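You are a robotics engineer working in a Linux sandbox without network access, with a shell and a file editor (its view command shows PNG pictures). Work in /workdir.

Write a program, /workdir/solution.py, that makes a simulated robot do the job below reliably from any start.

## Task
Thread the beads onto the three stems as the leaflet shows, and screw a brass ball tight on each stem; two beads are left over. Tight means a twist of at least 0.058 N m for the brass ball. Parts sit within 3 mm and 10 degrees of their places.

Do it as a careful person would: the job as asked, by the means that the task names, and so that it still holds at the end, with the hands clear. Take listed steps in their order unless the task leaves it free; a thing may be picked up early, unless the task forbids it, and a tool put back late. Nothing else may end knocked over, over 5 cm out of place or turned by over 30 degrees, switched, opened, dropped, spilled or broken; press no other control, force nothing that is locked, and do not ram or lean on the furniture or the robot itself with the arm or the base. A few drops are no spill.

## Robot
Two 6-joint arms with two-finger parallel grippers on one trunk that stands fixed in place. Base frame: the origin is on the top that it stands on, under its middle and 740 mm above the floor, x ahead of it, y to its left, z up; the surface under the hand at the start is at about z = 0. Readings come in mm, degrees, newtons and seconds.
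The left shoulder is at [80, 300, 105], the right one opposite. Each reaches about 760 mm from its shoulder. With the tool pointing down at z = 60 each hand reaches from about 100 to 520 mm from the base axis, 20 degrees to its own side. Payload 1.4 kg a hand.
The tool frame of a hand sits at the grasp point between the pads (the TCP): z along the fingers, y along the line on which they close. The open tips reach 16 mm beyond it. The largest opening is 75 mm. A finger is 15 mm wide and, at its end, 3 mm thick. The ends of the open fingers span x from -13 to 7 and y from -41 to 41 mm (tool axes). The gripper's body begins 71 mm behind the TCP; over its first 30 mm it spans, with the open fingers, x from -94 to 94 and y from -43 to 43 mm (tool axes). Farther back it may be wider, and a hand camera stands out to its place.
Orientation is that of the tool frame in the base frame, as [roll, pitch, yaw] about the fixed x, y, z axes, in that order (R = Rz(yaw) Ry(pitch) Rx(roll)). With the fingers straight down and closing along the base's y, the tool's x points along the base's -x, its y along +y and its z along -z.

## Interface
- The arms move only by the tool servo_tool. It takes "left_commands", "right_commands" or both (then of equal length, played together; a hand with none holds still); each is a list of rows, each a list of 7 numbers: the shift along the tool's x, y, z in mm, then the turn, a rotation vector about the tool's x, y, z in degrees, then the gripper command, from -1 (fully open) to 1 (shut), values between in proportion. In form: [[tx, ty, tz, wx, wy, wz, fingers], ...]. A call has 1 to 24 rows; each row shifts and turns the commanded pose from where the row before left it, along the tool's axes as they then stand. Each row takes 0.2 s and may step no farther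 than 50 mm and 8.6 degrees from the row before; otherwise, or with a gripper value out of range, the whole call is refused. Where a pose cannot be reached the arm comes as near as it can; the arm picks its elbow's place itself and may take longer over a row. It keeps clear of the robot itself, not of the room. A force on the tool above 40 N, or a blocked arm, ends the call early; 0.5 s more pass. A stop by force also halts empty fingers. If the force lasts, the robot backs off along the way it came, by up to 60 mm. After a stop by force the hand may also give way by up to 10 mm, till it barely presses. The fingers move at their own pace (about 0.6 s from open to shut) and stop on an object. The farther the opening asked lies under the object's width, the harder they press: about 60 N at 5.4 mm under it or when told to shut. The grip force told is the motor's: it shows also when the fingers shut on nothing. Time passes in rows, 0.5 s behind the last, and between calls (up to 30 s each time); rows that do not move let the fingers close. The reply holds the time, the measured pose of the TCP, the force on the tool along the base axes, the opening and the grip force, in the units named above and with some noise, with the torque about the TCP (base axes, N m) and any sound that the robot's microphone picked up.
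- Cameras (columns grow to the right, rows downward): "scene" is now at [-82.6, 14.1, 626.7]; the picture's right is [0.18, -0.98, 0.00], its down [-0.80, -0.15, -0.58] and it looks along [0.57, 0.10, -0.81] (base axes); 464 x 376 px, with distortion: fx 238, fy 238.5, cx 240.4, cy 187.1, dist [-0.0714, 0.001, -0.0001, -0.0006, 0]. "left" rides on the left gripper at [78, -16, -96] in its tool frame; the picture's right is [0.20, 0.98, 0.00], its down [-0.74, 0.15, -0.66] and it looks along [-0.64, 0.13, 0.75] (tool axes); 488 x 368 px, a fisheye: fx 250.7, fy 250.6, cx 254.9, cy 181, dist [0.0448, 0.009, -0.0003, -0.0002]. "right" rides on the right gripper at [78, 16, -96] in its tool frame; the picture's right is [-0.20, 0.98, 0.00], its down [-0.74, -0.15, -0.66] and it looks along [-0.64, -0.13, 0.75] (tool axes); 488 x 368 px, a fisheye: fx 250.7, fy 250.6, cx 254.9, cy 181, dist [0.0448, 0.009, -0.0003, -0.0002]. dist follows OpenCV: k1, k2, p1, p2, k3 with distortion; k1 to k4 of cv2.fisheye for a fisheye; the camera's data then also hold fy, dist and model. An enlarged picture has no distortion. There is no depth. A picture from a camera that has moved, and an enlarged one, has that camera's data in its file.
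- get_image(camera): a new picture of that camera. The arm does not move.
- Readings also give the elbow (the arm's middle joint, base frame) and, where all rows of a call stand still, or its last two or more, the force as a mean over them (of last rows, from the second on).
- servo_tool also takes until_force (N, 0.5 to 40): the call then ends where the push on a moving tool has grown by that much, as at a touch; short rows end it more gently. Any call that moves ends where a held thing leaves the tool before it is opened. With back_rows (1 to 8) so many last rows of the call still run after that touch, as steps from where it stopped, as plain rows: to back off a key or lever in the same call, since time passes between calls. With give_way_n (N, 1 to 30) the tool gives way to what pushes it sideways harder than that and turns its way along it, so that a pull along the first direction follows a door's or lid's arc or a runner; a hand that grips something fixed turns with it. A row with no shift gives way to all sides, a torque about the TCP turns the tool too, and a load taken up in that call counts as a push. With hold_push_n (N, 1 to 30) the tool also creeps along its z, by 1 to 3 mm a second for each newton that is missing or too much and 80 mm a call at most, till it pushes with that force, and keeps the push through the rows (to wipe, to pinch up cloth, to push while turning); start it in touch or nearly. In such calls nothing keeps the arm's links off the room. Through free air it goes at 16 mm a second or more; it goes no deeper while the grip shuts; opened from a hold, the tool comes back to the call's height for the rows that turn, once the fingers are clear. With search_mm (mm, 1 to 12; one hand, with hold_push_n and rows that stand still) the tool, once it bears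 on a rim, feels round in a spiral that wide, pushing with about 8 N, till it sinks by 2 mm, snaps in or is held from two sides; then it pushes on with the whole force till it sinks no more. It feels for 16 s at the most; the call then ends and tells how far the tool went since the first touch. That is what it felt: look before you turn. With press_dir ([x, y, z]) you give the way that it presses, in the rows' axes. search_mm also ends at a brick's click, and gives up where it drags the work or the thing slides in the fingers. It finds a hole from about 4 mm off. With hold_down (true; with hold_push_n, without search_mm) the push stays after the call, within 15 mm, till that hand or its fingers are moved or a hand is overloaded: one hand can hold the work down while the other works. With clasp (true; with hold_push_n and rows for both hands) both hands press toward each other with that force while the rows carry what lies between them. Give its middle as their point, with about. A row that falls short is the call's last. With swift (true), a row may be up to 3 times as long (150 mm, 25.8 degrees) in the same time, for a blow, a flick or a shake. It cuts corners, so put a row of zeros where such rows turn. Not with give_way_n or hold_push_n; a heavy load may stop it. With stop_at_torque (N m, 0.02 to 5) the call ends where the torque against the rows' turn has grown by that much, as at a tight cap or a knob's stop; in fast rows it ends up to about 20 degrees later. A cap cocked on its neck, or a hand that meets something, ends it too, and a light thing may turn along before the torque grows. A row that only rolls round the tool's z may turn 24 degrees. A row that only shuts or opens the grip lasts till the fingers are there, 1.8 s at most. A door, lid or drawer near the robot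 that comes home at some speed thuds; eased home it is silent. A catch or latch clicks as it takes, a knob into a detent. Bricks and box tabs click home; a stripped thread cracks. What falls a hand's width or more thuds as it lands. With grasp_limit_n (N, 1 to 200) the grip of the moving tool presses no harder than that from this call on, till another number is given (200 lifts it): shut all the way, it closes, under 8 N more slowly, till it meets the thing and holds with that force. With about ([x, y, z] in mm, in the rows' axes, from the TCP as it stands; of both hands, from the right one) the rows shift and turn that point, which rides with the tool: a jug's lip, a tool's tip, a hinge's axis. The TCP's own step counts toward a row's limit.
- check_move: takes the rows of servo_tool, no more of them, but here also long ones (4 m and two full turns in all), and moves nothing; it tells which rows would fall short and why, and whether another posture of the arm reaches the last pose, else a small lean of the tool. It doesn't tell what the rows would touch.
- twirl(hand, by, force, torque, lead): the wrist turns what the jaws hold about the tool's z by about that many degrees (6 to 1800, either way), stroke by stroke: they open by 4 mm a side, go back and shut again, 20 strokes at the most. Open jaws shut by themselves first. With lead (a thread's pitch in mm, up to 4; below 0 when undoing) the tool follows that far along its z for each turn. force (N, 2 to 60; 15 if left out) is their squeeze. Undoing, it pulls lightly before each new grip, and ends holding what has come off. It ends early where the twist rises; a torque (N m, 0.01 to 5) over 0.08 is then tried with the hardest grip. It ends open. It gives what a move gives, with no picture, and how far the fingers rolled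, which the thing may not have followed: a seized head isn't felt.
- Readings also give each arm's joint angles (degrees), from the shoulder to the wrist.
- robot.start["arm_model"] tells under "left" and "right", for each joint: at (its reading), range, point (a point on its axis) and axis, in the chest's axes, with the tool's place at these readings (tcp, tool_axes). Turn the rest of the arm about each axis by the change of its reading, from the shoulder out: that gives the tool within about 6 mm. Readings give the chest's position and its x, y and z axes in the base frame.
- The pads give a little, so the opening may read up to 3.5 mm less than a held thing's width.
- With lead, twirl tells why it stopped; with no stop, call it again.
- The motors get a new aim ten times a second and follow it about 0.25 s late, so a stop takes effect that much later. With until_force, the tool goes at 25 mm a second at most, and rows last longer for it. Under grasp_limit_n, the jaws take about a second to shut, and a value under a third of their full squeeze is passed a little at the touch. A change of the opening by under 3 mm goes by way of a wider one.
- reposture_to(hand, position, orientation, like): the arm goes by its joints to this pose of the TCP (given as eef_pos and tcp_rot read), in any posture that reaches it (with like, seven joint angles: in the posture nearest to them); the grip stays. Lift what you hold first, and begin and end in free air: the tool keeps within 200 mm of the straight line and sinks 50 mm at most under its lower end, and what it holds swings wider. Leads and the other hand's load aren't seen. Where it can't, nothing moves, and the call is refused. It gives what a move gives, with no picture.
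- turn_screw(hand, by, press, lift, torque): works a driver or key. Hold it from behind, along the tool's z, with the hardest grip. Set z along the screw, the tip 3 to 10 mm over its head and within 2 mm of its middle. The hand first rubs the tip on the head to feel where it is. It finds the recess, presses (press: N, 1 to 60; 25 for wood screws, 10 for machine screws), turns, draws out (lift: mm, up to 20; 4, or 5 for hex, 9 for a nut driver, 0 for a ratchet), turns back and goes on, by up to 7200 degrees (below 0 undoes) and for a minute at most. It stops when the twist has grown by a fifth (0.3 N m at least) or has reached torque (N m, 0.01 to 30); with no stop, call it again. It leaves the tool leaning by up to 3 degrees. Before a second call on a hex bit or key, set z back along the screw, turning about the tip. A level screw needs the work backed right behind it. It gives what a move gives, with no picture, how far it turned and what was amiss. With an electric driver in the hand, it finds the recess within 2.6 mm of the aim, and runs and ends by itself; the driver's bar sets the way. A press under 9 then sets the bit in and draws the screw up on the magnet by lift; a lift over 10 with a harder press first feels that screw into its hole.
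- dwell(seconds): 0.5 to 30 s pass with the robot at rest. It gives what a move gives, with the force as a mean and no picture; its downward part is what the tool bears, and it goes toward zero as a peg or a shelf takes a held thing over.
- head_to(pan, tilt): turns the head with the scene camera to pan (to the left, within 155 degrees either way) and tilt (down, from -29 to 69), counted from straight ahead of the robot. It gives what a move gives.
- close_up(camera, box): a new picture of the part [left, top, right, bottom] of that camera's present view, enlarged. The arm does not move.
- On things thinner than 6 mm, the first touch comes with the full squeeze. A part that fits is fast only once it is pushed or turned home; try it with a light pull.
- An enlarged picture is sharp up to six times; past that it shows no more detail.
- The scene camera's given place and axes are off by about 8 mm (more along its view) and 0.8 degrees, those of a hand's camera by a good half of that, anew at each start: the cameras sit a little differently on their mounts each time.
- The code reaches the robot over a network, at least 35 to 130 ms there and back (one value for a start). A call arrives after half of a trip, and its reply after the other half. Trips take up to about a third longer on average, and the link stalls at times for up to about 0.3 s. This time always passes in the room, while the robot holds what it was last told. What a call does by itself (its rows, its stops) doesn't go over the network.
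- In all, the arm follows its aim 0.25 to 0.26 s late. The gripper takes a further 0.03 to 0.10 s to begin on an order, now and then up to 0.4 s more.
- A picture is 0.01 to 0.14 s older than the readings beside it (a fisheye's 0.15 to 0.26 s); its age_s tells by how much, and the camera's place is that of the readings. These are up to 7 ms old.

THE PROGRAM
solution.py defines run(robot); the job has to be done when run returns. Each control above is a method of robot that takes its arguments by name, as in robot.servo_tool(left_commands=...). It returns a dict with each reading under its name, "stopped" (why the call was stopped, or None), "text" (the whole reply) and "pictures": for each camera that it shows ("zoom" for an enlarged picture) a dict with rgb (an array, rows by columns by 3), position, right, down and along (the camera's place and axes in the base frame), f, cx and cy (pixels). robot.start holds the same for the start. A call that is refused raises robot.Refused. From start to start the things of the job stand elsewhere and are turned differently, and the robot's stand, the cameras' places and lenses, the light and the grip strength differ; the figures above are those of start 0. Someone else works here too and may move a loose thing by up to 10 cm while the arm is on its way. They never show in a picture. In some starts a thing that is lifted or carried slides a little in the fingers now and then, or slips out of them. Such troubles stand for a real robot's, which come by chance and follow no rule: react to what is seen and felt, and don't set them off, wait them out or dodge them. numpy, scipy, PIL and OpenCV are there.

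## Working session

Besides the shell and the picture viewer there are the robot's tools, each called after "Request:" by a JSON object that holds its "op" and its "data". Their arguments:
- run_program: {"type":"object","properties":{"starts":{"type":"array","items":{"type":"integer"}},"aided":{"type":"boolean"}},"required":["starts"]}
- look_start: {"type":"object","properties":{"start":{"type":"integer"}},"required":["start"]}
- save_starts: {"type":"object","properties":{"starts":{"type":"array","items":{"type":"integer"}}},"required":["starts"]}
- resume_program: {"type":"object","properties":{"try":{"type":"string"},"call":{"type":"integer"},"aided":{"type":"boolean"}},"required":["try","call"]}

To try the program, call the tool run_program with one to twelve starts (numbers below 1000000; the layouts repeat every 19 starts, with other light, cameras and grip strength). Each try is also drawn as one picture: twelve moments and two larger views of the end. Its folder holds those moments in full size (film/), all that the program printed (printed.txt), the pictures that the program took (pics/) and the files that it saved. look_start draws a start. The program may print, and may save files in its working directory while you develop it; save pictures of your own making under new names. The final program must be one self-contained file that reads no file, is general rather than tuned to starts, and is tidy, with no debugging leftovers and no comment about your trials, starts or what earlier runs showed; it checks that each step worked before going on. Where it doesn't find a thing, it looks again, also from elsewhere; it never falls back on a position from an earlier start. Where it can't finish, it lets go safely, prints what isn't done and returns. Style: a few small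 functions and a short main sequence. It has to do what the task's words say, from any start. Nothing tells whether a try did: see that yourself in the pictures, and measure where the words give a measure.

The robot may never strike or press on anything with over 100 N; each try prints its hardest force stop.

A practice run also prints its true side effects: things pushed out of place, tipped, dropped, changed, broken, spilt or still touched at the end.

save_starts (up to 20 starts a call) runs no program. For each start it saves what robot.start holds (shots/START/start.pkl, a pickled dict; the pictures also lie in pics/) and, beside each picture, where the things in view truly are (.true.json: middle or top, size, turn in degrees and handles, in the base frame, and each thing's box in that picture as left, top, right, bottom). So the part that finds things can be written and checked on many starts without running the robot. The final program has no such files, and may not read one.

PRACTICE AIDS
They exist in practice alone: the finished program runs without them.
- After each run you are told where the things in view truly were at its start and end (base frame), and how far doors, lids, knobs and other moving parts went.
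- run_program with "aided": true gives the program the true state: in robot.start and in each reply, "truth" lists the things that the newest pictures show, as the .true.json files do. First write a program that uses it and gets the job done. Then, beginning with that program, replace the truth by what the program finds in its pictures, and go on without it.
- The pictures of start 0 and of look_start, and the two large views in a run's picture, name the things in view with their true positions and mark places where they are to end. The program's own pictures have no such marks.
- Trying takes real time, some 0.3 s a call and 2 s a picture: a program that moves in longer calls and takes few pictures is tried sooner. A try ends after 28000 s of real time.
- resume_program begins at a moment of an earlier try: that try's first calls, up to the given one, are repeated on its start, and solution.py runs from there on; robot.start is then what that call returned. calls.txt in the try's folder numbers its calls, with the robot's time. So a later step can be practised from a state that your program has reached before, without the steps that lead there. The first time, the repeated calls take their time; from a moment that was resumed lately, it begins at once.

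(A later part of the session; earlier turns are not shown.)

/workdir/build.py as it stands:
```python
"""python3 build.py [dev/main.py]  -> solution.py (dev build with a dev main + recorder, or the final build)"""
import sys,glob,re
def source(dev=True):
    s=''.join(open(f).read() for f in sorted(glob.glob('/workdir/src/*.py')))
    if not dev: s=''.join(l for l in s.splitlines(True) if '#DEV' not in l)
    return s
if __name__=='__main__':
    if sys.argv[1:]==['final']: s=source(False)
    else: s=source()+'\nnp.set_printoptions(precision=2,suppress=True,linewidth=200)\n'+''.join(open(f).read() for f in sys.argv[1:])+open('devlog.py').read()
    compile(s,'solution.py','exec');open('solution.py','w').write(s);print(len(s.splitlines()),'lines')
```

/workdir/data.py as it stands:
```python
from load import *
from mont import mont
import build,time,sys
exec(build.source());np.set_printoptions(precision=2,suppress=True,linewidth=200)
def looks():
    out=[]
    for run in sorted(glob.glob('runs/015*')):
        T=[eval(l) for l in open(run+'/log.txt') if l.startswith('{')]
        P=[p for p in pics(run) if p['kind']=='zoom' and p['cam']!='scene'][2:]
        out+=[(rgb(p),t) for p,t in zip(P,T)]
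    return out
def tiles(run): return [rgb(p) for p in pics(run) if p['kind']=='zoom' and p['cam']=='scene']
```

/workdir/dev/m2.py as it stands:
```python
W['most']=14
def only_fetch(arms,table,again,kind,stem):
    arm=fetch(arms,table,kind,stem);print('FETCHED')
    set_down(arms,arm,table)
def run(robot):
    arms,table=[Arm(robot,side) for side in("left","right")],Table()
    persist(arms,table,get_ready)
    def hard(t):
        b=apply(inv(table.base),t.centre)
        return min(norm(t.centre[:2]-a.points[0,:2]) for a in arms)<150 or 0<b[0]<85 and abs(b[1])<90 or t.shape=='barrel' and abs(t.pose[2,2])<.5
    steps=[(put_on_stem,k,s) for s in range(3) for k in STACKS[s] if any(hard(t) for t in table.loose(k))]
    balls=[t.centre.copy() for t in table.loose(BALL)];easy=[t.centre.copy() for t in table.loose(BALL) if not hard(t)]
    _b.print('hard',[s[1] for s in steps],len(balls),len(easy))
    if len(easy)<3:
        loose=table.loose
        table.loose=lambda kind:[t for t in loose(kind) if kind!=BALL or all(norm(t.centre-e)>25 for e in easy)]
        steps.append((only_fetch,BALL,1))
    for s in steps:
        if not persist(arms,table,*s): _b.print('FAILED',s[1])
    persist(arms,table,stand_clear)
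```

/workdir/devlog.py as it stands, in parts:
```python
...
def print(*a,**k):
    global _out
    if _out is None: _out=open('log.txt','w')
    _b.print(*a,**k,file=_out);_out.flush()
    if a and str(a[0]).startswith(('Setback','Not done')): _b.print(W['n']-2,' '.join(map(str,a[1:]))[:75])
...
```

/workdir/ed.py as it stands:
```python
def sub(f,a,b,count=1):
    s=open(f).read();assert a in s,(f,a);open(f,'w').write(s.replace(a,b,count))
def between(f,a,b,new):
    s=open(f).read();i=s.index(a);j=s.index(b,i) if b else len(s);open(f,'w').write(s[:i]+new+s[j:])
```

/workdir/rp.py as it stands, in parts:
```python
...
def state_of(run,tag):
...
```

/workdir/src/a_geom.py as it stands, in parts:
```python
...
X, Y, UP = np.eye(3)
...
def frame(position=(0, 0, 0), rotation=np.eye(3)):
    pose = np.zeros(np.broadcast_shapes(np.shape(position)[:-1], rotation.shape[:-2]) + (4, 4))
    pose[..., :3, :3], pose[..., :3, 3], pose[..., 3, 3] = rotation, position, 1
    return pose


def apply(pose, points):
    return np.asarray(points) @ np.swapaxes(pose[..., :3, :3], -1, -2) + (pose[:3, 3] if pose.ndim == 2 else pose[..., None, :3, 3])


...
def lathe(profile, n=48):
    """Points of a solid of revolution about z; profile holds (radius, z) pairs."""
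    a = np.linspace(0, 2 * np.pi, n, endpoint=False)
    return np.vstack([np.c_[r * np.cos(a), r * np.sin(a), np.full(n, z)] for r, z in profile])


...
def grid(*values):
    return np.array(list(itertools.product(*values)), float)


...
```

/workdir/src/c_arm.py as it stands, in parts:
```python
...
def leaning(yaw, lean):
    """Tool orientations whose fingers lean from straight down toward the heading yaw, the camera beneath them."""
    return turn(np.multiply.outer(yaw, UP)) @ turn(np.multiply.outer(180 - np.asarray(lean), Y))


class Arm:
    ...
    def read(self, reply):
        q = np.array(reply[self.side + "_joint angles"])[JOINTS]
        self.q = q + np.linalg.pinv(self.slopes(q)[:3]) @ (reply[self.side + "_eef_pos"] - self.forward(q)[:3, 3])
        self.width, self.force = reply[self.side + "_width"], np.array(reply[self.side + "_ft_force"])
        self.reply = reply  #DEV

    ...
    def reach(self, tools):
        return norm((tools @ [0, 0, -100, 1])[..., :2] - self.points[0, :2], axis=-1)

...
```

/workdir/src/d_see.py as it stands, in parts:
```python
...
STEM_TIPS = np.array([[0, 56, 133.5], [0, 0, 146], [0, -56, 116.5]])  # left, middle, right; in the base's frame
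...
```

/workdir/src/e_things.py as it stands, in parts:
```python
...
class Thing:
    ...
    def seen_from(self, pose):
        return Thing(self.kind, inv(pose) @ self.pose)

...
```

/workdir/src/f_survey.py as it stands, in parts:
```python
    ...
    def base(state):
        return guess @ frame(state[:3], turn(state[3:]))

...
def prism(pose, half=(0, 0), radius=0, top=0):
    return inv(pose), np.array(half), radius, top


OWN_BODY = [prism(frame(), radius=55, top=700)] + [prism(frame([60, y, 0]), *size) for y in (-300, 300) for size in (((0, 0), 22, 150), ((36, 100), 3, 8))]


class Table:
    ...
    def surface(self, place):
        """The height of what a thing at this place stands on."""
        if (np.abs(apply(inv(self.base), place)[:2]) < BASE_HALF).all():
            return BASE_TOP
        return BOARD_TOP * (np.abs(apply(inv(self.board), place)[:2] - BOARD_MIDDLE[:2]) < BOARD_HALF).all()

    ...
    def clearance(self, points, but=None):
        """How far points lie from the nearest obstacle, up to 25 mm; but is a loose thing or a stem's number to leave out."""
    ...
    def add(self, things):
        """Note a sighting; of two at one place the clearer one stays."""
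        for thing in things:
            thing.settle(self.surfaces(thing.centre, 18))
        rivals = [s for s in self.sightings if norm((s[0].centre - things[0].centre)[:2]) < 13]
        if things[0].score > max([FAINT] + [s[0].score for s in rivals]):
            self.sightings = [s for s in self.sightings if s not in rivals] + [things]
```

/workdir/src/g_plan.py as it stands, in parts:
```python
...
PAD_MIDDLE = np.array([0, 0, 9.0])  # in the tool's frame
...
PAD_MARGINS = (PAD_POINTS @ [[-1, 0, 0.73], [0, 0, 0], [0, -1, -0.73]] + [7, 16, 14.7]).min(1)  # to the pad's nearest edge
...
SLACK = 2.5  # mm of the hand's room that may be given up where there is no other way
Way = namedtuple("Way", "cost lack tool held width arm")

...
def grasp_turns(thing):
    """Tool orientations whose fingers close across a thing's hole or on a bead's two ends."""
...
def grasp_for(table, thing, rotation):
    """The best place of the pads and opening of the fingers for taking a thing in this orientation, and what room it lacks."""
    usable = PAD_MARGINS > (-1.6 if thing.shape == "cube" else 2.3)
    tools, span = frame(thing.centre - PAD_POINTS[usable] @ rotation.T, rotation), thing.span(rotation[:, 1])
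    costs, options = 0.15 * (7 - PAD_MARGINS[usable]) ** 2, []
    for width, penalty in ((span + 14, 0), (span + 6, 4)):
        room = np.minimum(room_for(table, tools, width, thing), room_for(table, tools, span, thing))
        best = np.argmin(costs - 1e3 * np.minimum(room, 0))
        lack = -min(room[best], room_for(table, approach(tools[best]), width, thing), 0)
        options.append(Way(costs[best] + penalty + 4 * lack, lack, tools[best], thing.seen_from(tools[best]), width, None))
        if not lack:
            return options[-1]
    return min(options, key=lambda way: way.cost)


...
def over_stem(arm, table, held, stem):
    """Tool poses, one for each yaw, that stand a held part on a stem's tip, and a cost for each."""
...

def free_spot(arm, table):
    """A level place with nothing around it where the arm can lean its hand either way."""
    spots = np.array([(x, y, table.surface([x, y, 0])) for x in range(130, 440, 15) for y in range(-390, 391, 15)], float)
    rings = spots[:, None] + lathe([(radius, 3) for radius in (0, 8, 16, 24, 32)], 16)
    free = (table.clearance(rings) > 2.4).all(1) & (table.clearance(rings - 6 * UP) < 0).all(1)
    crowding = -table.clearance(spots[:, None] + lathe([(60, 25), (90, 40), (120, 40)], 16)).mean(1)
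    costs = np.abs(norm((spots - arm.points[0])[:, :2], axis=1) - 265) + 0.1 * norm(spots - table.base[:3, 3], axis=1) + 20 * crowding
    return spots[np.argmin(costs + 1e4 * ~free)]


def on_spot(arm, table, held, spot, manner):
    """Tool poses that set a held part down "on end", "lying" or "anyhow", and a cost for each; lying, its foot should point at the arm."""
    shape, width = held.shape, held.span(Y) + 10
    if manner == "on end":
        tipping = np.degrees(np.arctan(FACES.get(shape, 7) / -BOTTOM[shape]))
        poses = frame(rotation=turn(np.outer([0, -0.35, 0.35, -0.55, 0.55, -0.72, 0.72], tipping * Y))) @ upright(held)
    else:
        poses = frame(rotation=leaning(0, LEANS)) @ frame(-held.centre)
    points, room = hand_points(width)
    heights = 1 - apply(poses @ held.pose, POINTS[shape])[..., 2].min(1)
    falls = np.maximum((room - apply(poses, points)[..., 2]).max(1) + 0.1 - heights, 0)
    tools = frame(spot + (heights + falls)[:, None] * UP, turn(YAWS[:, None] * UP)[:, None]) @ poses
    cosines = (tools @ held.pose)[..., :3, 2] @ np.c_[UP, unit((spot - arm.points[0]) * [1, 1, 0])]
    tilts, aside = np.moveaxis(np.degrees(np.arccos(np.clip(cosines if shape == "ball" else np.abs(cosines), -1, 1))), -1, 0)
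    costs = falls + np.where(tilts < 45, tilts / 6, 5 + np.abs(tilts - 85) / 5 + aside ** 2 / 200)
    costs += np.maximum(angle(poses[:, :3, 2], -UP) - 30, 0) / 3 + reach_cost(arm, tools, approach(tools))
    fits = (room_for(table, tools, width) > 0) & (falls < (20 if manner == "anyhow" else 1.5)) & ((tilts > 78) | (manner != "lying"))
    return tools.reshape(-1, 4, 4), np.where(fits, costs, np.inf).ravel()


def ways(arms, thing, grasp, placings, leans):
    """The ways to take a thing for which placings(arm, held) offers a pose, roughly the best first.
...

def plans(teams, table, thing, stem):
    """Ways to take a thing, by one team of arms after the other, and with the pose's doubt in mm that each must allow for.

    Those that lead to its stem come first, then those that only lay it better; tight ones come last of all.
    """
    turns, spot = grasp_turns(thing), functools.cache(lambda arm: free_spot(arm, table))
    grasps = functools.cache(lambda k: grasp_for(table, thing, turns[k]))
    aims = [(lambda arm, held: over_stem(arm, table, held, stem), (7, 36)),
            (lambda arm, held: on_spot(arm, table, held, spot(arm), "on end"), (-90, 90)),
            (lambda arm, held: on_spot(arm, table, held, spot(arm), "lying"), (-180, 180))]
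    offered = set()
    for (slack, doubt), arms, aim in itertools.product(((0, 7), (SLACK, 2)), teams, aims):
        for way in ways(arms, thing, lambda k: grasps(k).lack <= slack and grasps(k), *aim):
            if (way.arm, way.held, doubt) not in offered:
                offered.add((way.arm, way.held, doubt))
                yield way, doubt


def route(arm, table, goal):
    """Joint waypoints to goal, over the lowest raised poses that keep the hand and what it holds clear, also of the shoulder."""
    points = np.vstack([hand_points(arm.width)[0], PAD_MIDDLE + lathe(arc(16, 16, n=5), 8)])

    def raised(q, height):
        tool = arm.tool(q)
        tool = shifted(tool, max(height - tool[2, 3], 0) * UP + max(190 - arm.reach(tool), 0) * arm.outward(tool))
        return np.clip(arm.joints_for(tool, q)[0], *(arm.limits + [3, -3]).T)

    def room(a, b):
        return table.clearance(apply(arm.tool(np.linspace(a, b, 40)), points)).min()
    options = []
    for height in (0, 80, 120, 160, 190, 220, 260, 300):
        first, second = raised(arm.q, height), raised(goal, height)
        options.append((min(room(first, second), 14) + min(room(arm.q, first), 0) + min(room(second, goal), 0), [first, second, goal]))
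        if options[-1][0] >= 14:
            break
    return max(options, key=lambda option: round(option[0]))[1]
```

```bash
cd /workdir && cat t_all.py; echo ------; cat t_why2.py; echo -----; cat rp.py; echo -----; cat t_reach.py; ls runs | tail -14
```

```text
exec(open('rp.py').read())
arms,t=state_of('runs/'+sys.argv[1],sys.argv[2]);th=t.loose(tuple(sys.argv[3:5]))[0];t0=time.time()
print(th.centre,'in base',apply(inv(t.base),th.centre),t.base[:3,3],[a.errors[FOOT] for a in arms])
W=list(plans([arms],t,th,int(sys.argv[5])));print(len(W),time.time()-t0)
print(' '.join(f"{w.arm.side[0]}{d}({yaw_of(w.tool):.0f},{lean_of(w.tool):.0f})"+(f"~{w.lack:.1f}" if w.lack else '') for w,d in W[:int((sys.argv[6:] or [400])[0])]))
------
exec(open('rp.py').read())
arms,t=state_of('runs/'+sys.argv[1],sys.argv[2]);th=t.loose(tuple(sys.argv[3:5]))[0];a=arms[sys.argv[5]=='r']
err=np.array(eval(sys.argv[6]),float);y0,y1=int(sys.argv[7]),int(sys.argv[8])
print(th.centre,t.base[:3,3],a.errors)
spot=free_spot(a,t);body=list(OWN_BODY)
for y in range(y0,y1+1,10):
    o=[]
    for l in range(-45,1,5):
        R=leaning(y,l);OWN_BODY[:]=body;w=grasp_for(t,th,R);OWN_BODY[:]=[b for b in body if b[3]<20];w2=grasp_for(t,th,R);OWN_BODY[:]=body
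        T=shifted(w2.tool,err);q,m=a.joints_for(T);m2=a.joints_for(approach(T),q)[1];c=on_spot(a,t,w2.held,spot,'on end')[1].min()
        o.append(f"{m:3.0f},{m2:3.0f} {w.lack:3.1f}/{w2.lack:3.1f}{' ' if c<np.inf else '!'}")
    print(f"{y:4d}",'|'.join(o))
q=a.joints_for(shifted(frame(th.centre,leaning((y0+y1)/2,-25)),err))[0];P=a.forward(q)[:3,3];print('read place',P,'r',norm((P-a.points[0])[:2]),'lead',a.forward(q+a.lead(q,np.sign(q-a.joints_for(approach(a.tool(q)),q)[0])))[:3,3]-P)
-----
"""replay helpers: L=looks_of(run); arm,table=world_of(run,L[i])"""
exec(open('data.py').read())
def looks_of(run):
    out=[]
    with open(run+'/looks.pkl','rb') as f:
        while True:
            try: out.append(pickle.load(f))
            except Exception: return out
_P={}
def world_of(run,l):
    if run not in _P: _P[run]=(calls(run)[0][3],{p['n']:p for p in pics(run) if p['kind']=='zoom'})
    start,P=_P[run];pic=rgb(P[l['n']])
    class R:
        def close_up(**k): return {'pictures':{'zoom':pic}}
    for c,p in start['pictures'].items(): p['rgb']=np.zeros((376,464,3) if c=='scene' else (368,488,3),np.uint8)
    R.start=start;a=Arm(R,l['side']);a.q,a.errors,a.width=l['q'],l['errors'],l['width']
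    t=Table();t.base,t.board=l['base'],l['board'];t.eye=frame([-80,0,626]);t.stacks=[[Thing(*x) for x in s] for s in l.get('stacks',[[],[],[]])];return a,t,pic
def state_of(run,tag):
    d=pickle.load(open(f'{run}/states/{tag}.pkl','rb'));start=calls(run)[0][3]
    for c,p in start['pictures'].items(): p['rgb']=np.zeros((376,464,3) if c=='scene' else (368,488,3),np.uint8)
    class R: pass
    R.start=start;arms=[Arm(R,s) for s in('left','right')];t=Table()
    for a,x in zip(arms,d['arms']):
        for k,v in x.items(): setattr(a,k,v if k!='held' else v and Thing(*v))
    for k,v in d['table'].items(): setattr(t,k,v)
    t.stacks=[[Thing(*x) for x in s] for s in d['stacks']];t.sightings=[[Thing(*x) for x in s] for s in d['sightings']]
    return arms,t
-----
exec(open('rp.py').read())
D=[]
for run in sorted(glob.glob('runs/02[789]_*')):
    start=calls(run)[0][3]
    for c,p in start['pictures'].items(): p['rgb']=np.zeros((368,488,3),np.uint8)
    class R: pass
    R.start=start;A={s:Arm(R,s) for s in('left','right')};last=None
    for l in looks_of(run):
        if l['what']!='look' or l['truth'] is None or l['score']<45: continue
        a=A[l['side']];a.q,a.errors=l['q'],l['errors'];e=l['pose'][:3,3]-l['truth']
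        key=(l['kind'],l['side'],round(l['truth'][0]/20))
        if key==last: continue
        last=key;T=a.tool();o=a.outward(T)
        D.append(dict(run=run,side=l['side'],q=l['q'],e=e,r=a.reach(T),rad=e@o,tan=e@np.cross(UP,o),at=l['pose'][:3,3],errors=l['errors'],cam=a.camera()[:3,3],lean=lean_of(turn(-yaw_of(T)*UP)@T[:3,:3]),yaw=yaw_of(T)-np.degrees(np.arctan2(o[1],o[0]))))
pickle.dump(D,open('reach.pkl','wb'))
r=np.array([d['r'] for d in D]);V=np.array([[d['rad'],d['tan'],d['e'][2]] for d in D])
for a,b in zip([0,110,150,200,250,300,350,400,450,500],[110,150,200,250,300,350,400,450,500,700]):
    m=(r>=a)&(r<b)
    if m.any(): print(a,b,m.sum(),V[m].mean(0),V[m].std(0))
028_start97
028_start98
029_start115
029_start117
029_start119
029_start120
029_start124
029_start125
029_start127
029_start128
029_start129
029_start130
029_start131
029_start132
```

```bash
cd /workdir && for s in 119 131 132; do echo == $s; grep -v "fit \|nudge\|survey\|lowered\|TRUE" runs/029_start$s/log.txt | cut -c1-210 | awk '/check_move/{n++; next} {if(n) print "   (" n " check fails)"; n=0; print}' | head -45; done
```

```text
== 119
STEP -1_0 get_ready () t 0.0 call 0 20:00:44
calibrated left 2 4 [-0.5   0.85 -0.62  0.75 -0.1   0.85 -0.02  0.02  0.05  0.04  0.14  0.02  3.56  4.23 -0.68  1.36 -2.8   2.27 -0.39  0.02  0.42]
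calibrated right 2 4 [  0.85   0.04   0.    -0.38   1.78   1.07   0.17   0.01   0.05   0.06   0.17  -0.04   5.85   5.62  -0.57   1.62  -4.49 -12.73  -0.24   0.21  -0.12]
STEP 0_0 put_on_stem (('red', 'round'), 1) t 99.7 call 66 20:03:04
   (62 check fails)
  plan [124.84 234.     8.7 ] 0 left 13.7 [  0. -15.] [-1.5  0.  12.9] 34.6 [0. 0. 0.] lack 0
   (231 check fails)
  plan [124.77 233.92   8.7 ] 0 left 21.8 [-10. -20.] [ 0.   0.  12.9] 34.6 [-5.38  3.26 -1.86] lack 2.0
   (225 check fails)
  plan [124.71 233.86   8.7 ] 0 left 20.5 [-20. -20.] [3. 0. 9.] 34.6 [-5.16  3.14 -1.67] lack 1.8
   stopped: ["rm can: row 2 (row 2: the arm would meet the robot's body; short by 6.0 mm and 0.0 degrees)"]
   (230 check fails)
  plan [124.69 233.83   8.7 ] 0 left 20.3 [-20. -20.] [ 3. -0.  9.] 34.6 [-4.55  3.16 -0.83] lack 1.8
   (206 check fails)
  plan [124.66 233.79   8.7 ] 0 left 23.4 [ -8. -15.] [ 4.5  0.  12.9] 34.6 [-4.7   3.33 -0.44] lack 2.2
   (226 check fails)
  plan [124.6  233.72   8.7 ] 0 left 20.3 [-20. -20.] [3. 0. 9.] 34.6 [-4.62  3.46 -2.25] lack 1.8
   (226 check fails)
  plan [124.58 233.71   8.7 ] 0 left 20.4 [-20. -20.] [3. 0. 9.] 34.6 [-4.74  3.64  0.79] lack 1.8
   (287 check fails)
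  plan [124.55 233.67   8.7 ] 0 left 24.8 [ 20. -35.] [ 0.   0.  12.9] 34.6 [-4.69  3.71  1.24] lack 2.1
Setback: the red round doesn't come into clear view
STEP 0_1 put_on_stem (('red', 'round'), 1) t 497.8 call 1829 20:20:19
   (58 check fails)
  plan [125.04 234.15   8.7 ] 0 left 11.5 [  0. -15.] [-1.5 -0.   9. ] 34.6 [0. 0. 0.] lack 0
   (14 check fails)
  plan [124.98 234.08   8.7 ] 0 left 6.7 [  0. -20.] [-3.  0.  9.] 34.6 [-5.54  2.9  -1.75] lack 0
   shut round 20.1 15.5
  set down [310. 390.   0.] 0 [130. -19.]
  plan [310.  390.    8.7] 0 left 8.1 [70. 25.] [ 1.5  0.  10.3] 34.6 [0. 0. 0.] lack 0
  plan [309.88 389.88   8.7 ] 0 left 3.8 [69. 25.] [ 1.5  0.  10.3] 34.6 [-1.62  3.49 -2.27] lack 0
   shut round 19.7 12.7
  hover [-30.  24.]
   tilt 0.6 gap 7.3
   threaded [ -0.04  -0.52 -15.05] 3.8
   SOUND heard: thud
STEP 1_0 put_on_stem (('teal', 'barrel'), 1) t 635.9 call 1979 20:23:20
   (220 check fails)
  plan [ 120.15 -230.48   12.45] 0 right 22.5 [ 10. -15.] [ 4.5  0.  12.9] 29.9 [0. 0. 0.] lack 2.0
   (341 check fails)
Setback: there is no way to take the teal barrel
STEP 1_1 put_on_stem (('teal', 'barrel'), 1) t 727.0 call 2552 20:28:40
   (231 check fails)
  plan [ 120.07 -230.49   12.45] 0 right 17.6 [ 10. -20.] [ 4.5 -0.  12.9] 29.9 [0. 0. 0.] lack 0.7
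   (341 check fails)
== 131
STEP -1_0 get_ready () t 0.0 call 0 20:00:42
calibrated left 2 4 [ 0.5  -0.04 -0.52 -3.25 -0.18  5.04  0.01  0.01  0.05  0.09 -0.01 -0.08 -7.48 -2.46 -1.04  2.47 -3.26 -0.82 -0.18  0.45  0.83]
calibrated right 2 4 [-0.08 -0.1  -0.32 -1.83  0.75  1.48  0.1   0.02  0.07  0.04  0.22 -0.06 -2.8  -4.33 -0.69  1.78 -1.6  -6.97 -0.71 -0.05  0.25]
STEP 0_0 put_on_stem (('teal', 'barrel'), 1) t 92.1 call 61 20:02:57
  plan [ 191.92 -242.67   24.45] 0 right 7.6 [-18.  25.] [-1.5  0.   9. ] 29.9 [0. 0. 0.] lack 0
  plan [ 191.9  -242.64   24.45] 0 right 2.6 [-10.  25.] [-1.5 -0.   9. ] 29.9 [-0.49 -0.15 -0.73] lack 0
   shut barrel 15.2 13.9
  hover [20. 25.]
   tilt 0.9 gap 7.5
   threaded [ -0.27  -0.71 -17.13] 5.4
STEP 1_0 only_fetch (('brass', 'ball'), 1) t 137.2 call 90 20:04:24
   (29 check fails)
  plan [ 167.06 -292.7    15.9 ] 0 left 23.7 [-80.  35.] [ 4.5  0.  12.9] 31.8 [0. 0. 0.] lack 1.3
   (5 check fails)
  plan [ 166.95 -292.56   15.9 ] 0 left 23.7 [-80.  35.] [ 4.5  0.  12.9] 31.8 [ 1.67 -1.91  4.77] lack 1.3
   (5 check fails)
  plan [ 166.84 -292.43   15.9 ] 0 left 23.6 [-80.  35.] [ 4.5 -0.  12.9] 31.8 [ 1.64 -2.11  4.61] lack 1.3
   (6 check fails)
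  plan [ 166.74 -292.3    15.9 ] 0 left 23.6 [-80.  35.] [ 4.5  0.  12.9] 31.8 [ 1.65 -2.23  5.02] lack 1.3
   (7 check fails)
  plan [ 166.65 -292.2    15.9 ] 0 left 23.6 [-80.  35.] [ 4.5  0.  12.9] 31.8 [ 1.85 -2.51  4.54] lack 1.3
   (7 check fails)
  plan [ 166.55 -292.07   15.9 ] 0 left 23.6 [-80.  35.] [ 4.5 -0.  12.9] 31.8 [ 2.15 -2.72  4.74] lack 1.3
   (7 check fails)
  plan [ 166.45 -291.95   15.9 ] 0 left 23.6 [-80.  35.] [ 4.5  0.  12.9] 31.8 [ 1.96 -2.54  4.79] lack 1.3
   (7 check fails)
  plan [ 166.36 -291.84   15.9 ] 0 left 23.6 [-80.  35.] [ 4.5  0.  12.9] 31.8 [ 2.24 -2.49  4.59] lack 1.3
Setback: the brass ball doesn't come into clear view
STEP 1_1 only_fetch (('brass', 'ball'), 1) t 559.0 call 249 20:15:59
   (29 check fails)
  plan [ 167.08 -292.64   15.9 ] 0 left 23.7 [-80.  35.] [ 4.5  0.  12.9] 31.8 [0. 0. 0.] lack 1.3
   (5 check fails)
  plan [ 166.98 -292.52   15.9 ] 0 left 23.6 [-80.  35.] [ 4.5 -0.  12.9] 31.8 [ 1.41 -2.4   5.15] lack 1.3
   (5 check fails)
  plan [ 166.89 -292.4    15.9 ] 0 left 23.6 [-80.  35.] [ 4.5  0.  12.9] 31.8 [ 1.49 -2.54  4.96] lack 1.3
   (6 check fails)
  plan [ 166.78 -292.27   15.9 ] 0 left 23.6 [-80.  35.] [ 4.5 -0.  12.9] 31.8 [ 1.81 -2.29  4.79] lack 1.3
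   (7 check fails)
  plan [ 166.71 -292.17   15.9 ] 0 left 23.6 [-80.  35.] [ 4.5  0.  12.9] 31.8 [ 1.81 -2.52  5.05] lack 1.3
   (7 check fails)
  plan [ 166.61 -292.06   15.9 ] 0 left 23.6 [-79.  35.] [ 4.5 -0.  12.9] 31.8 [ 1.76 -2.97  5.11] lack 1.3
   (7 check fails)
  plan [ 166.51 -291.94   15.9 ] 0 left 23.6 [-80.  35.] [ 4.5 -0.  12.9] 31.8 [ 1.82 -2.51  4.89] lack 1.3
   (8 check fails)
  plan [ 166.41 -291.81   15.9 ] 0 left 23.6 [-80.  35.] [ 4.5 -0.  12.9] 31.8 [ 2.12 -3.35  5.25] lack 1.3
== 132
STEP -1_0 get_ready () t 0.0 call 0 19:59:49
calibrated left 2 4 [ 0.38 -0.3  -0.18 -1.    0.74  0.75  0.07  0.03  0.08  0.02  0.18 -0.02 -4.56  4.59 -0.81 -1.81 -1.24  2.17 -0.48 -0.68  0.14]
calibrated right 2 4 [-0.09  0.32  0.59  1.8  -0.23 -5.05  0.08  0.03  0.05  0.07  0.14 -0.04  7.7  10.37 -0.17  1.67  0.83 -5.48 -0.04 -0.12 -0.33]
STEP 0_0 put_on_stem (('orange', 'disc'), 0) t 102.1 call 65 20:01:59
  plan [179.37 225.21  17.45] 0 left 10.5 [10. 25.] [ 4.5 -0.  12.9] 38.6 [0. 0. 0.] lack 0
  plan [179.3  225.14  17.45] 0 left 5.5 [10. 25.] [ 4.5 -0.  12.9] 38.6 [-0.85  0.18 -0.09] lack 0
   shut disc 23.6 14.1
  hover [-20.  25.]
   tilt 0.1 gap 6.7
   threaded [  0.76  -0.4  -12.08] 3.7
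   SOUND heard: thud
STEP 1_0 put_on_stem (('red', 'round'), 1) t 145.6 call 94 20:02:51
   (78 check fails)
  plan [140.49 282.81   8.7 ] 0 left 16.6 [ 40. -25.] [-3.   0.  12.9] 34.6 [0. 0. 0.] lack 0.6
   (75 check fails)
  plan [140.39 282.69   8.7 ] 0 left 22.1 [ 30. -25.] [ 1.5  0.  12.9] 34.6 [-5.19 -1.34  1.12] lack 2.0
   (76 check fails)
  plan [140.29 282.57   8.7 ] 0 left 21.9 [ 30. -25.] [ 1.5  0.  12.9] 34.6 [-4.59 -0.22  0.73] lack 1.9
   (80 check fails)
  plan [140.2  282.45   8.7 ] 0 left 21.5 [ 31. -25.] [ 1.5  0.  12.9] 34.6 [-4.72  0.13  0.78] lack 1.9
   (74 check fails)
  plan [140.1  282.33   8.7 ] 0 left 22.4 [ 30. -25.] [ 1.5  0.  12.9] 34.6 [-4.87 -0.21  0.88] lack 2.1
   (81 check fails)
  plan [140.01 282.21   8.7 ] 0 left 21.9 [ 30. -25.] [ 1.5  0.  12.9] 34.6 [-4.47 -0.19  0.91] lack 1.9
   (79 check fails)
  plan [139.92 282.09   8.7 ] 0 left 21.6 [ 10. -25.] [ 1.5  0.  12.9] 34.6 [-4.47 -0.07  0.76] lack 1.8
   (97 check fails)
  plan [139.81 281.96   8.7 ] 0 left 21.1 [ 32. -30.] [-7.5 -0.   9. ] 34.6 [-4.31  1.44  0.61] lack 1.5
Setback: the red round doesn't come into clear view
STEP 1_1 put_on_stem (('red', 'round'), 1) t 516.1 call 805 20:15:14
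   stopped: ["rm can: row 1 (row 1: the arm would meet the robot's body; short by 9.0 mm and 0.0 degrees)"]
   (81 check fails)
  plan [140.77 282.76   8.7 ] 0 left 16.6 [ 40. -25.] [-3.   0.  12.9] 34.6 [0. 0. 0.] lack 0.6
   (76 check fails)
  plan [140.67 282.64   8.7 ] 0 left 21.7 [ 30. -25.] [ 1.5  0.  12.9] 34.6 [-5.54 -1.14  1.08] lack 1.9
   (78 check fails)
  plan [140.58 282.52   8.7 ] 0 left 21.4 [ 31. -25.] [ 1.5 -0.  12.9] 34.6 [-5.51 -0.09  0.65] lack 1.8
   (76 check fails)
  plan [140.48 282.4    8.7 ] 0 left 21.8 [ 30. -25.] [ 1.5  0.  12.9] 34.6 [-4.99 -0.2   0.84] lack 1.9
   (77 check fails)
  plan [140.39 282.29   8.7 ] 0 left 21.8 [ 30. -25.] [ 1.5  0.  12.9] 34.6 [-5.12 -0.04  0.86] lack 1.9
   (74 check fails)
  plan [140.29 282.16   8.7 ] 0 left 22.2 [ 29. -25.] [ 1.5  0.  12.9] 34.6 [-5.11  0.17  1.02] lack 2.0
   (77 check fails)
  plan [140.2  282.04   8.7 ] 0 left 21.6 [ 30. -25.] [ 1.5 -0.  12.9] 34.6 [-4.86  0.14  0.94] lack 1.9
```

```bash
cd /workdir && cp -r src src_bak6 && cat > e.py <<'EOF'
from ed import *
f='src/g_plan.py'
sub(f,'''    costs, options = 0.15 * (7 - PAD_MARGINS[usable]) ** 2, []
''','''    cramped = np.maximum(105 - cdist(tools[:, :2, 3], COLUMNS[:, :2]).min(1), 0)
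    costs, options = 0.15 * (7 - PAD_MARGINS[usable]) ** 2 + 0.8 * cramped, []
''')
sub(f,'''        best = np.argmin(costs - 1e3 * np.minimum(room, 0))
''','''        best = np.argmin(costs + (room < 0) * (20 - 3 * room) + 1e3 * (room < -SLACK))
''')
between(f,'def plans(','def route(','''def plans(teams, table, thing, stem):
    """Ways to take a thing, by one team of arms after the other, and with the pose's doubt in mm that each must allow for.

    Those that lead to its stem come before those that only lay it better; far and tight ones come last.
    """
    turns, spot = grasp_turns(thing), functools.cache(lambda arm: free_spot(arm, table))
    grasps = functools.cache(lambda k: grasp_for(table, thing, turns[k]))
    aims = [(lambda arm, held: over_stem(arm, table, held, stem), (7, 36)),
            (lambda arm, held: on_spot(arm, table, held, spot(arm), "on end"), (-90, 90)),
            (lambda arm, held: on_spot(arm, table, held, spot(arm), "lying"), (-180, 180))]
    offered = set()
    for arms, (farthest, slack, doubt), aim in itertools.product(teams, ((FAR, 0, 7), (np.inf, 0, 7), (np.inf, SLACK, 2)), aims):
        for way in ways(arms, thing, lambda k: grasps(k).lack <= slack and grasps(k), *aim):
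            if way.arm.reach(way.tool) < farthest and (way.arm, way.held, doubt) not in offered:
                offered.add((way.arm, way.held, doubt))
                yield way, doubt


''')
sub(f,'''Way = namedtuple''','''FAR = 480  # mm of reach beyond which a hand errs more
Way = namedtuple''')
f='src/f_survey.py'
sub(f,'''OWN_BODY = [prism(frame(), radius=55, top=700)] + [prism(frame([60, y, 0]), *size) for y in (-300, 300) for size in (((0, 0), 22, 150), ((36, 100), 3, 8))]
''','''COLUMNS = grid([60], (-300, 300), [0])  # on which the arms stand
OWN_BODY = [prism(frame(), radius=55, top=700)] + [prism(frame(at), *size) for at in COLUMNS for size in (((0, 0), 22, 150), ((36, 100), 3, 8))]
''')
EOF
cat ed.py; python3 e.py; cat > t_both.py <<'EOF'
exec(open('rp.py').read())
arms,t=state_of('runs/029_start119','1_0')
t.sightings=[]
print(arms[0].points[0])
for x in (315,265):
  for y in (55,5,-45,-95,-145):
    t.base=t.board=frame([x,y,0]);t.leaflet=frame([x+200,y,0]);o=[]
    for s in range(3):
      for a in arms:
        th=Thing(('red','round'),frame([200,200,8.7]));held=th.seen_from(frame(th.centre-leaning(0,25)@PAD_MIDDLE,leaning(0,25)))
        T,c=over_stem(a,t,held,s);k=c.argmin();o.append(f"{a.side[0]}{s}:{c[k]:.1f}/{a.reach(T[k]):.0f}")
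    print(x,y,*o)
EOF
export OMP_NUM_THREADS=1 OPENBLAS_NUM_THREADS=1; python3 t_both.py; python3 t_all.py 029_start119 1_0 teal barrel 1 150;  python3 t_all.py 029_start132 1_0 red round 1 150
```

```text
def sub(f,a,b,count=1):
    s=open(f).read();assert a in s,(f,a);open(f,'w').write(s.replace(a,b,count))
def between(f,a,b,new):
    s=open(f).read();i=s.index(a);j=s.index(b,i) if b else len(s);open(f,'w').write(s[:i]+new+s[j:])
[ 60. 300.  64.]
315 55 l0:1.4/274 r0:5.0/438 l1:1.6/312 r1:3.0/396 l2:3.0/366 r2:2.2/354
315 5 l0:1.6/308 r0:3.4/405 l1:2.1/347 r1:2.2/355 l2:3.8/402 r2:1.8/315
315 -45 l0:2.0/346 r0:2.5/363 l1:2.8/387 r1:1.7/319 l2:5.6/429 r2:1.5/280
315 -95 l0:2.6/386 r0:1.9/329 l1:6.1/424 r1:1.4/284 l2:inf/542 r2:1.4/250
315 -145 l0:3.9/421 r0:1.6/292 l1:inf/537 r1:1.3/253 l2:inf/585 r2:1.3/227
265 55 l0:1.2/237 r0:4.1/415 l1:1.5/281 r1:2.6/371 l2:2.8/334 r2:1.9/326
265 5 l0:1.4/276 r0:3.0/381 l1:1.9/318 r1:1.9/327 l2:3.5/378 r2:1.6/284
265 -45 l0:1.8/318 r0:2.3/337 l1:2.4/362 r1:1.6/289 l2:5.1/404 r2:1.4/244
265 -95 l0:2.3/361 r0:1.8/299 l1:3.6/403 r1:1.3/249 l2:inf/516 r2:1.3/210
265 -145 l0:3.2/401 r0:1.5/258 l1:inf/511 r1:1.2/213 l2:inf/560 r2:1.3/182
[ 120.15 -230.48   12.45] in base [-153.54 -189.22   12.45] [272.26 -40.1    0.  ] [array([ 3.33,  4.25, -0.8 ]), array([ 5.85,  5.62, -0.57])]
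338 22.985424041748047
l7(-100,30) l7(-100,35) l7(-90,30) l7(-90,35) l7(-80,30) l7(-80,35) l7(-70,30) l7(-60,35) l7(-70,35) r7(-50,15) r7(-60,10) r7(-0,-20) r7(-0,-15) r7(160,10) r7(-0,-10) r7(-10,-20) r7(-10,-15) r7(-0,-5) r7(-10,-10) r7(100,-10) r7(-10,-5) r7(-20,-20) r7(-0,0) r7(-20,-15) r7(160,5) r7(-20,-10) r7(100,-5) r7(100,0) r7(-10,0) r7(110,-5) r7(-30,-15) r7(-30,-20) r7(-40,0) r7(110,0) r7(40,-25) r7(50,-20) r7(40,-20) r7(60,-20) r7(20,-25) r7(10,-25) l7(-90,40) r7(30,-25) r7(100,-15) r7(100,-20) r7(110,-10) r7(110,-15) r7(120,-10) r7(-70,5) r7(110,-20) r7(120,-15) r7(140,0) r7(130,-20) l7(-60,40) r7(120,-20) l7(-70,40) l7(-80,40) r7(130,-15) r7(140,-5) r7(50,-25) r7(60,-25) r7(80,-25) r7(70,-25) r7(90,-25) r7(10,-30) r7(90,-30) r7(170,5) r7(100,-25) r7(110,-25) r7(100,-30) r7(130,-25) r7(120,-25) r7(120,-30) r7(110,-30) r7(130,-30) l7(-50,40) r7(140,-30) r7(100,-35) r7(-70,0) r7(140,-35) r7(140,-40) r7(140,-25) r7(170,0) r7(90,-35) r7(90,-40) l7(-110,25) l7(-120,25) l7(-100,25) l7(-60,30) l7(-70,25) l7(-50,30) l7(-50,25) l7(-60,25) l7(-50,35) l7(-40,30) l7(-40,35) l7(-110,30) l7(-120,30) l7(-40,25) l7(-130,30) l7(-130,25) l7(-140,30) l7(-40,40) l7(-30,40) l7(30,-25) l7(40,-25) l7(40,-20) l2(-110,25) l2(-120,25) l2(-100,30) l2(-90,30) l2(-100,25) l2(-80,30) l2(-60,30) l2(-70,25) l2(-70,30) l2(-50,30) l2(-50,25) l2(-60,25) l2(-80,25)~1.0 l2(-90,25)~1.3 r2(-30,15)~1.1 r2(130,15)~1.4 r2(120,20)~1.7 r2(-40,15)~1.7 r2(140,15)~1.5 r2(-20,20)~1.9 r2(-30,20)~2.1 r2(130,20)~2.1 r2(10,15)~2.1 r2(120,15)~2.3 r2(-20,15)~2.5 l2(-100,35) l2(-90,35) l2(-130,25) l2(-80,35) l2(-60,35) l2(-70,35) l2(-50,35) l2(-40,30) l2(-40,35) l2(-110,30) l2(-120,30) l2(-40,25) l2(-130,30) r2(-50,15) l2(-110,35)~1.7 l2(-140,30) l2(-140,35)~1.8 l2(-120,35)~2.3 l2(-30,35)~0.9
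[140.49 282.81   8.7 ] in base [-124.67  271.57    8.7 ] [264.92  11.14   0.  ] [array([-5.15,  4.99, -0.54]), array([ 7.7 , 10.37, -0.17])]
147 21.264470100402832
l7(-120,15) l7(40,0) l7(-80,-15) l7(-70,-15) l7(-70,-10) l7(40,-10) l7(-70,-5) l7(-90,-20) l7(50,-15) l7(-90,-25) l7(-80,-20) l7(-100,-30) l7(-70,-20) l7(50,-20) l7(40,-15) l7(60,-20) l7(50,-10) l7(60,-15) l7(40,-20) l7(-80,-25) l7(-100,-35) l7(-90,-30) l7(80,-35) l7(80,-40) l7(-70,-25) r7(90,30) r7(90,35) r7(100,30) r7(80,35) r7(80,30) r7(100,35) r7(80,40) l2(-120,15) r2(90,30) r2(90,35) r2(100,30) r2(120,35)~0.6 r2(80,35) r2(80,30) r2(110,35)~1.0 r2(100,35) l2(90,15)~1.6 r2(110,30)~1.8 l2(-110,15)~2.3 r2(70,35)~2.2 l2(40,0) l2(40,-5)~0.1 l2(-70,-10) l2(40,-10) l2(100,10)~0.3 l2(-70,-5) l2(-80,-10)~0.2 l2(50,-5)~0.4 l2(-130,10)~1.1 l2(-130,5)~1.0 l2(-60,-5)~1.0 l2(-120,10)~1.1 l2(-60,-10)~1.2 l2(-60,0)~1.1 l2(-60,5)~1.5 l2(100,5)~1.6 l2(-70,0)~1.5 l2(40,5)~2.3 l2(-100,0)~2.0 l2(70,5)~2.4 l2(-100,5)~2.2 l2(-80,-5)~2.4 l2(-80,-15) l2(-70,-15) l2(-90,-20) l2(50,-15) l2(-80,-20) l2(-70,-20) l2(50,-20) l2(40,-15) l2(-10,-20)~1.7 l2(60,-20) l2(-60,-15)~1.2 l2(50,-10) l2(-60,-20)~1.1 l2(-20,-20)~1.8 l2(60,-15) l2(40,-20) l2(-60,-25)~1.1 l2(-0,-20)~2.3 l2(70,-20)~1.1 l2(60,-10)~1.4 l2(-90,-15)~1.4 l2(-50,-25)~2.5 l2(80,0)~2.2 l2(80,-5)~2.2 l2(-110,-5)~2.5 l2(-90,-25) l2(-100,-30) l2(40,-25)~0.6 l2(50,-25)~0.6 l2(-80,-25) l2(60,-25)~0.6 l2(-10,-25)~1.8 l2(-0,-25)~2.1 l2(-20,-25)~1.8 l2(-30,-25)~1.8 l2(10,-25)~1.8 l2(70,-25)~0.6 l2(-90,-30) l2(-80,-30)~1.2 l2(-40,-25)~2.2 l2(20,-25)~2.2 l2(30,-25)~2.2 l2(-100,-25)~0.9 l2(110,5)~2.0 l2(-70,-25) l2(-70,-30)~0.7 l2(-60,-30)~1.9 l2(50,-30)~1.9 l2(60,-30)~1.9 l2(80,-25)~2.3 l2(-100,-35) l2(80,-30)~1.0 l2(70,-30)~0.3 l2(80,-35) l2(110,0)~1.6 l2(80,-40) l2(-130,0)~1.8 l2(70,-35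)~0.3 l2(20,-30)~1.9 l2(30,-30)~1.9 l2(40,-30)~1.9 l2(70,-40)~0.2 l2(-90,-35)~1.3 l2(-20,-30)~2.4 l2(-100,-40)~1.7 l2(-110,-35)~1.7 l2(-110,-40)~1.5 l2(-80,-35)~2.2 l2(20,-35)~2.5 l2(90,-40)~2.1 l2(60,-35)~2.2 l2(60,-40)~2.1 l2(30,-35)~2.5 r2(80,40) r2(70,40)~0.5 r2(130,40)~2.1 r2(120,40)~2.1 r2(110,40)~2.1 r2(100,40)~2.1 r2(90,40)~2.1
```

```bash
cd /workdir && cat > e.py <<'EOF'
from ed import *
f='src/g_plan.py'
sub(f,'FAR = 480','FAR = 510')
between(f,'def free_spot(','def on_spot(','''def free_spot(arm, table):
    """A level place with nothing around it where the arm can lean its hand either way, and the other take over if need be."""
    spots = np.array([(x, y, table.surface([x, y, 0])) for x in range(130, 440, 15) for y in range(-390, 391, 15)], float)
    rings = spots[:, None] + lathe([(radius, 3) for radius in (0, 8, 16, 24, 32)], 16)
    free = (table.clearance(rings) > 2.4).all(1) & (table.clearance(rings - 6 * UP) < 0).all(1)
    crowding = -table.clearance(spots[:, None] + lathe([(60, 25), (90, 40), (120, 40)], 16)).mean(1)
    shoulders = arm.points[0, :2] * [[1, 1], [1, -1]]
    own, other = cdist(shoulders, spots[:, :2])
    stems_far = cdist(shoulders[:1], apply(table.base, STEM_TIPS)[:, :2]).max() > 478
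    costs = np.abs(own - 265) + 3 * stems_far * np.maximum(other - 490, 0) + 0.1 * norm(spots - table.base[:3, 3], axis=1) + 20 * crowding
    return spots[np.argmin(costs + 1e4 * ~free)]


''')
EOF
python3 e.py; cat > t_spot.py <<'EOF'
exec(open('rp.py').read())
for run in sorted(glob.glob('runs/02[89]_*')):
    try: arms,t=state_of(run,'0_0')
    except Exception: continue
    print(run,int(run.split('start')[1])%19,t.base[:2,3].round(),[(free_spot(a,t),cdist(COLUMNS[:,:2],[free_spot(a,t)[:2]]).round().ravel()) for a in arms])
EOF
export OMP_NUM_THREADS=1 OPENBLAS_NUM_THREADS=1; python3 t_spot.py | sed 's/array//g'
```

```text
runs/028_start100 5 [259. -57.] [(([310., 390.,   0.]), ([734., 266.])), (([ 310., -390.,    0.]), ([266., 734.]))]
runs/028_start101 6 [304.  70.] [(([160.,  60.,   0.]), ([374., 260.])), (([160., -60.,   0.]), ([260., 374.]))]
runs/028_start103 8 [319. -50.] [(([145., 105.,   0.]), ([414., 213.])), (([160., -60.,   0.]), ([260., 374.]))]
runs/028_start105 10 [254. -45.] [(([310., 390.,   0.]), ([734., 266.])), (([ 310., -390.,    0.]), ([266., 734.]))]
runs/028_start106 11 [327. -98.] [(([175.,  75.,   0.]), ([392., 253.])), (([145., -45.,   0.]), ([269., 355.]))]
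runs/028_start109 14 [ 324. -155.] [(([145.,  60.,   0.]), ([370., 255.])), (([145., -75.,   0.]), ([241., 385.]))]
runs/028_start111 16 [263. -35.] [(([310., 390.,   0.]), ([734., 266.])), (([ 310., -390.,    0.]), ([266., 734.]))]
runs/028_start112 17 [276. -40.] [(([310., 390.,   0.]), ([734., 266.])), (([ 310., -390.,    0.]), ([266., 734.]))]
runs/028_start95 0 [313. -43.] [(([310., 390.,   0.]), ([734., 266.])), (([ 310., -390.,    0.]), ([266., 734.]))]
runs/028_start96 1 [308.  55.] [(([130.,  90.,   0.]), ([396., 221.])), (([160., -60.,   0.]), ([260., 374.]))]
runs/028_start97 2 [320.  -4.] [(([310., 390.,   0.]), ([734., 266.])), (([ 310., -390.,    0.]), ([266., 734.]))]
runs/028_start98 3 [316.  53.] [(([145.,  45.,   0.]), ([355., 269.])), (([145., -60.,   0.]), ([255., 370.]))]
runs/029_start115 1 [317.  63.] [(([130., 105.,   0.]), ([411., 207.])), (([145., -60.,   0.]), ([255., 370.]))]
runs/029_start117 3 [304.  57.] [(([310., 390.,   0.]), ([734., 266.])), (([160., -60.,   0.]), ([260., 374.]))]
runs/029_start119 5 [272. -40.] [(([310., 390.,   0.]), ([734., 266.])), (([ 310., -390.,    0.]), ([266., 734.]))]
runs/029_start120 6 [316.  57.] [(([160.,  60.,   0.]), ([374., 260.])), (([145., -60.,   0.]), ([255., 370.]))]
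runs/029_start124 10 [276. -27.] [(([310., 390.,   0.]), ([734., 266.])), (([ 310., -390.,    0.]), ([266., 734.]))]
runs/029_start125 11 [321. -90.] [(([175.,  60.,   0.]), ([378., 266.])), (([145., -60.,   0.]), ([255., 370.]))]
runs/029_start127 13 [312.  51.] [(([145.,  60.,   0.]), ([370., 255.])), (([160., -60.,   0.]), ([260., 374.]))]
runs/029_start128 14 [ 310. -150.] [(([160.,  60.,   0.]), ([374., 260.])), (([ 130., -105.,    0.]), ([207., 411.]))]
runs/029_start129 15 [264.  -2.] [(([310., 390.,   0.]), ([734., 266.])), (([ 310., -390.,    0.]), ([266., 734.]))]
runs/029_start130 16 [267. -56.] [(([310., 390.,   0.]), ([734., 266.])), (([ 310., -390.,    0.]), ([266., 734.]))]
runs/029_start131 17 [273. -51.] [(([310., 390.,   0.]), ([734., 266.])), (([ 310., -390.,    0.]), ([266., 734.]))]
runs/029_start132 18 [265.  11.] [(([310., 390.,   0.]), ([734., 266.])), (([ 310., -390.,    0.]), ([266., 734.]))]
```

```bash
cd /workdir && grep -h "set down" runs/02[789]_*/log.txt | awk '{print $3,$4,$5}' | sort | uniq -c | sort -rn | head -20; python3 build.py dev/state.py dev/m2.py
```

```text
      9 [280. 390. 0.]
      8 [145. -75. 0.]
      5 [145. 75. 0.]
      5 [ 145. -105.
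      4 [310. 390. 0.]
      3 [145. -60. 0.]
      2 [325. 315. 0.]
      2 [ 325. -345.
      1 [325. 345. 0.]
      1 [310. 300. 12.]
      1 [295. 360. 0.]
      1 [295. 345. 0.]
      1 [130. 90. 0.]
      1 [130. 105. 0.]
      1 [130. -75. 0.]
      1 [ 130. -105.
1716 lines
```

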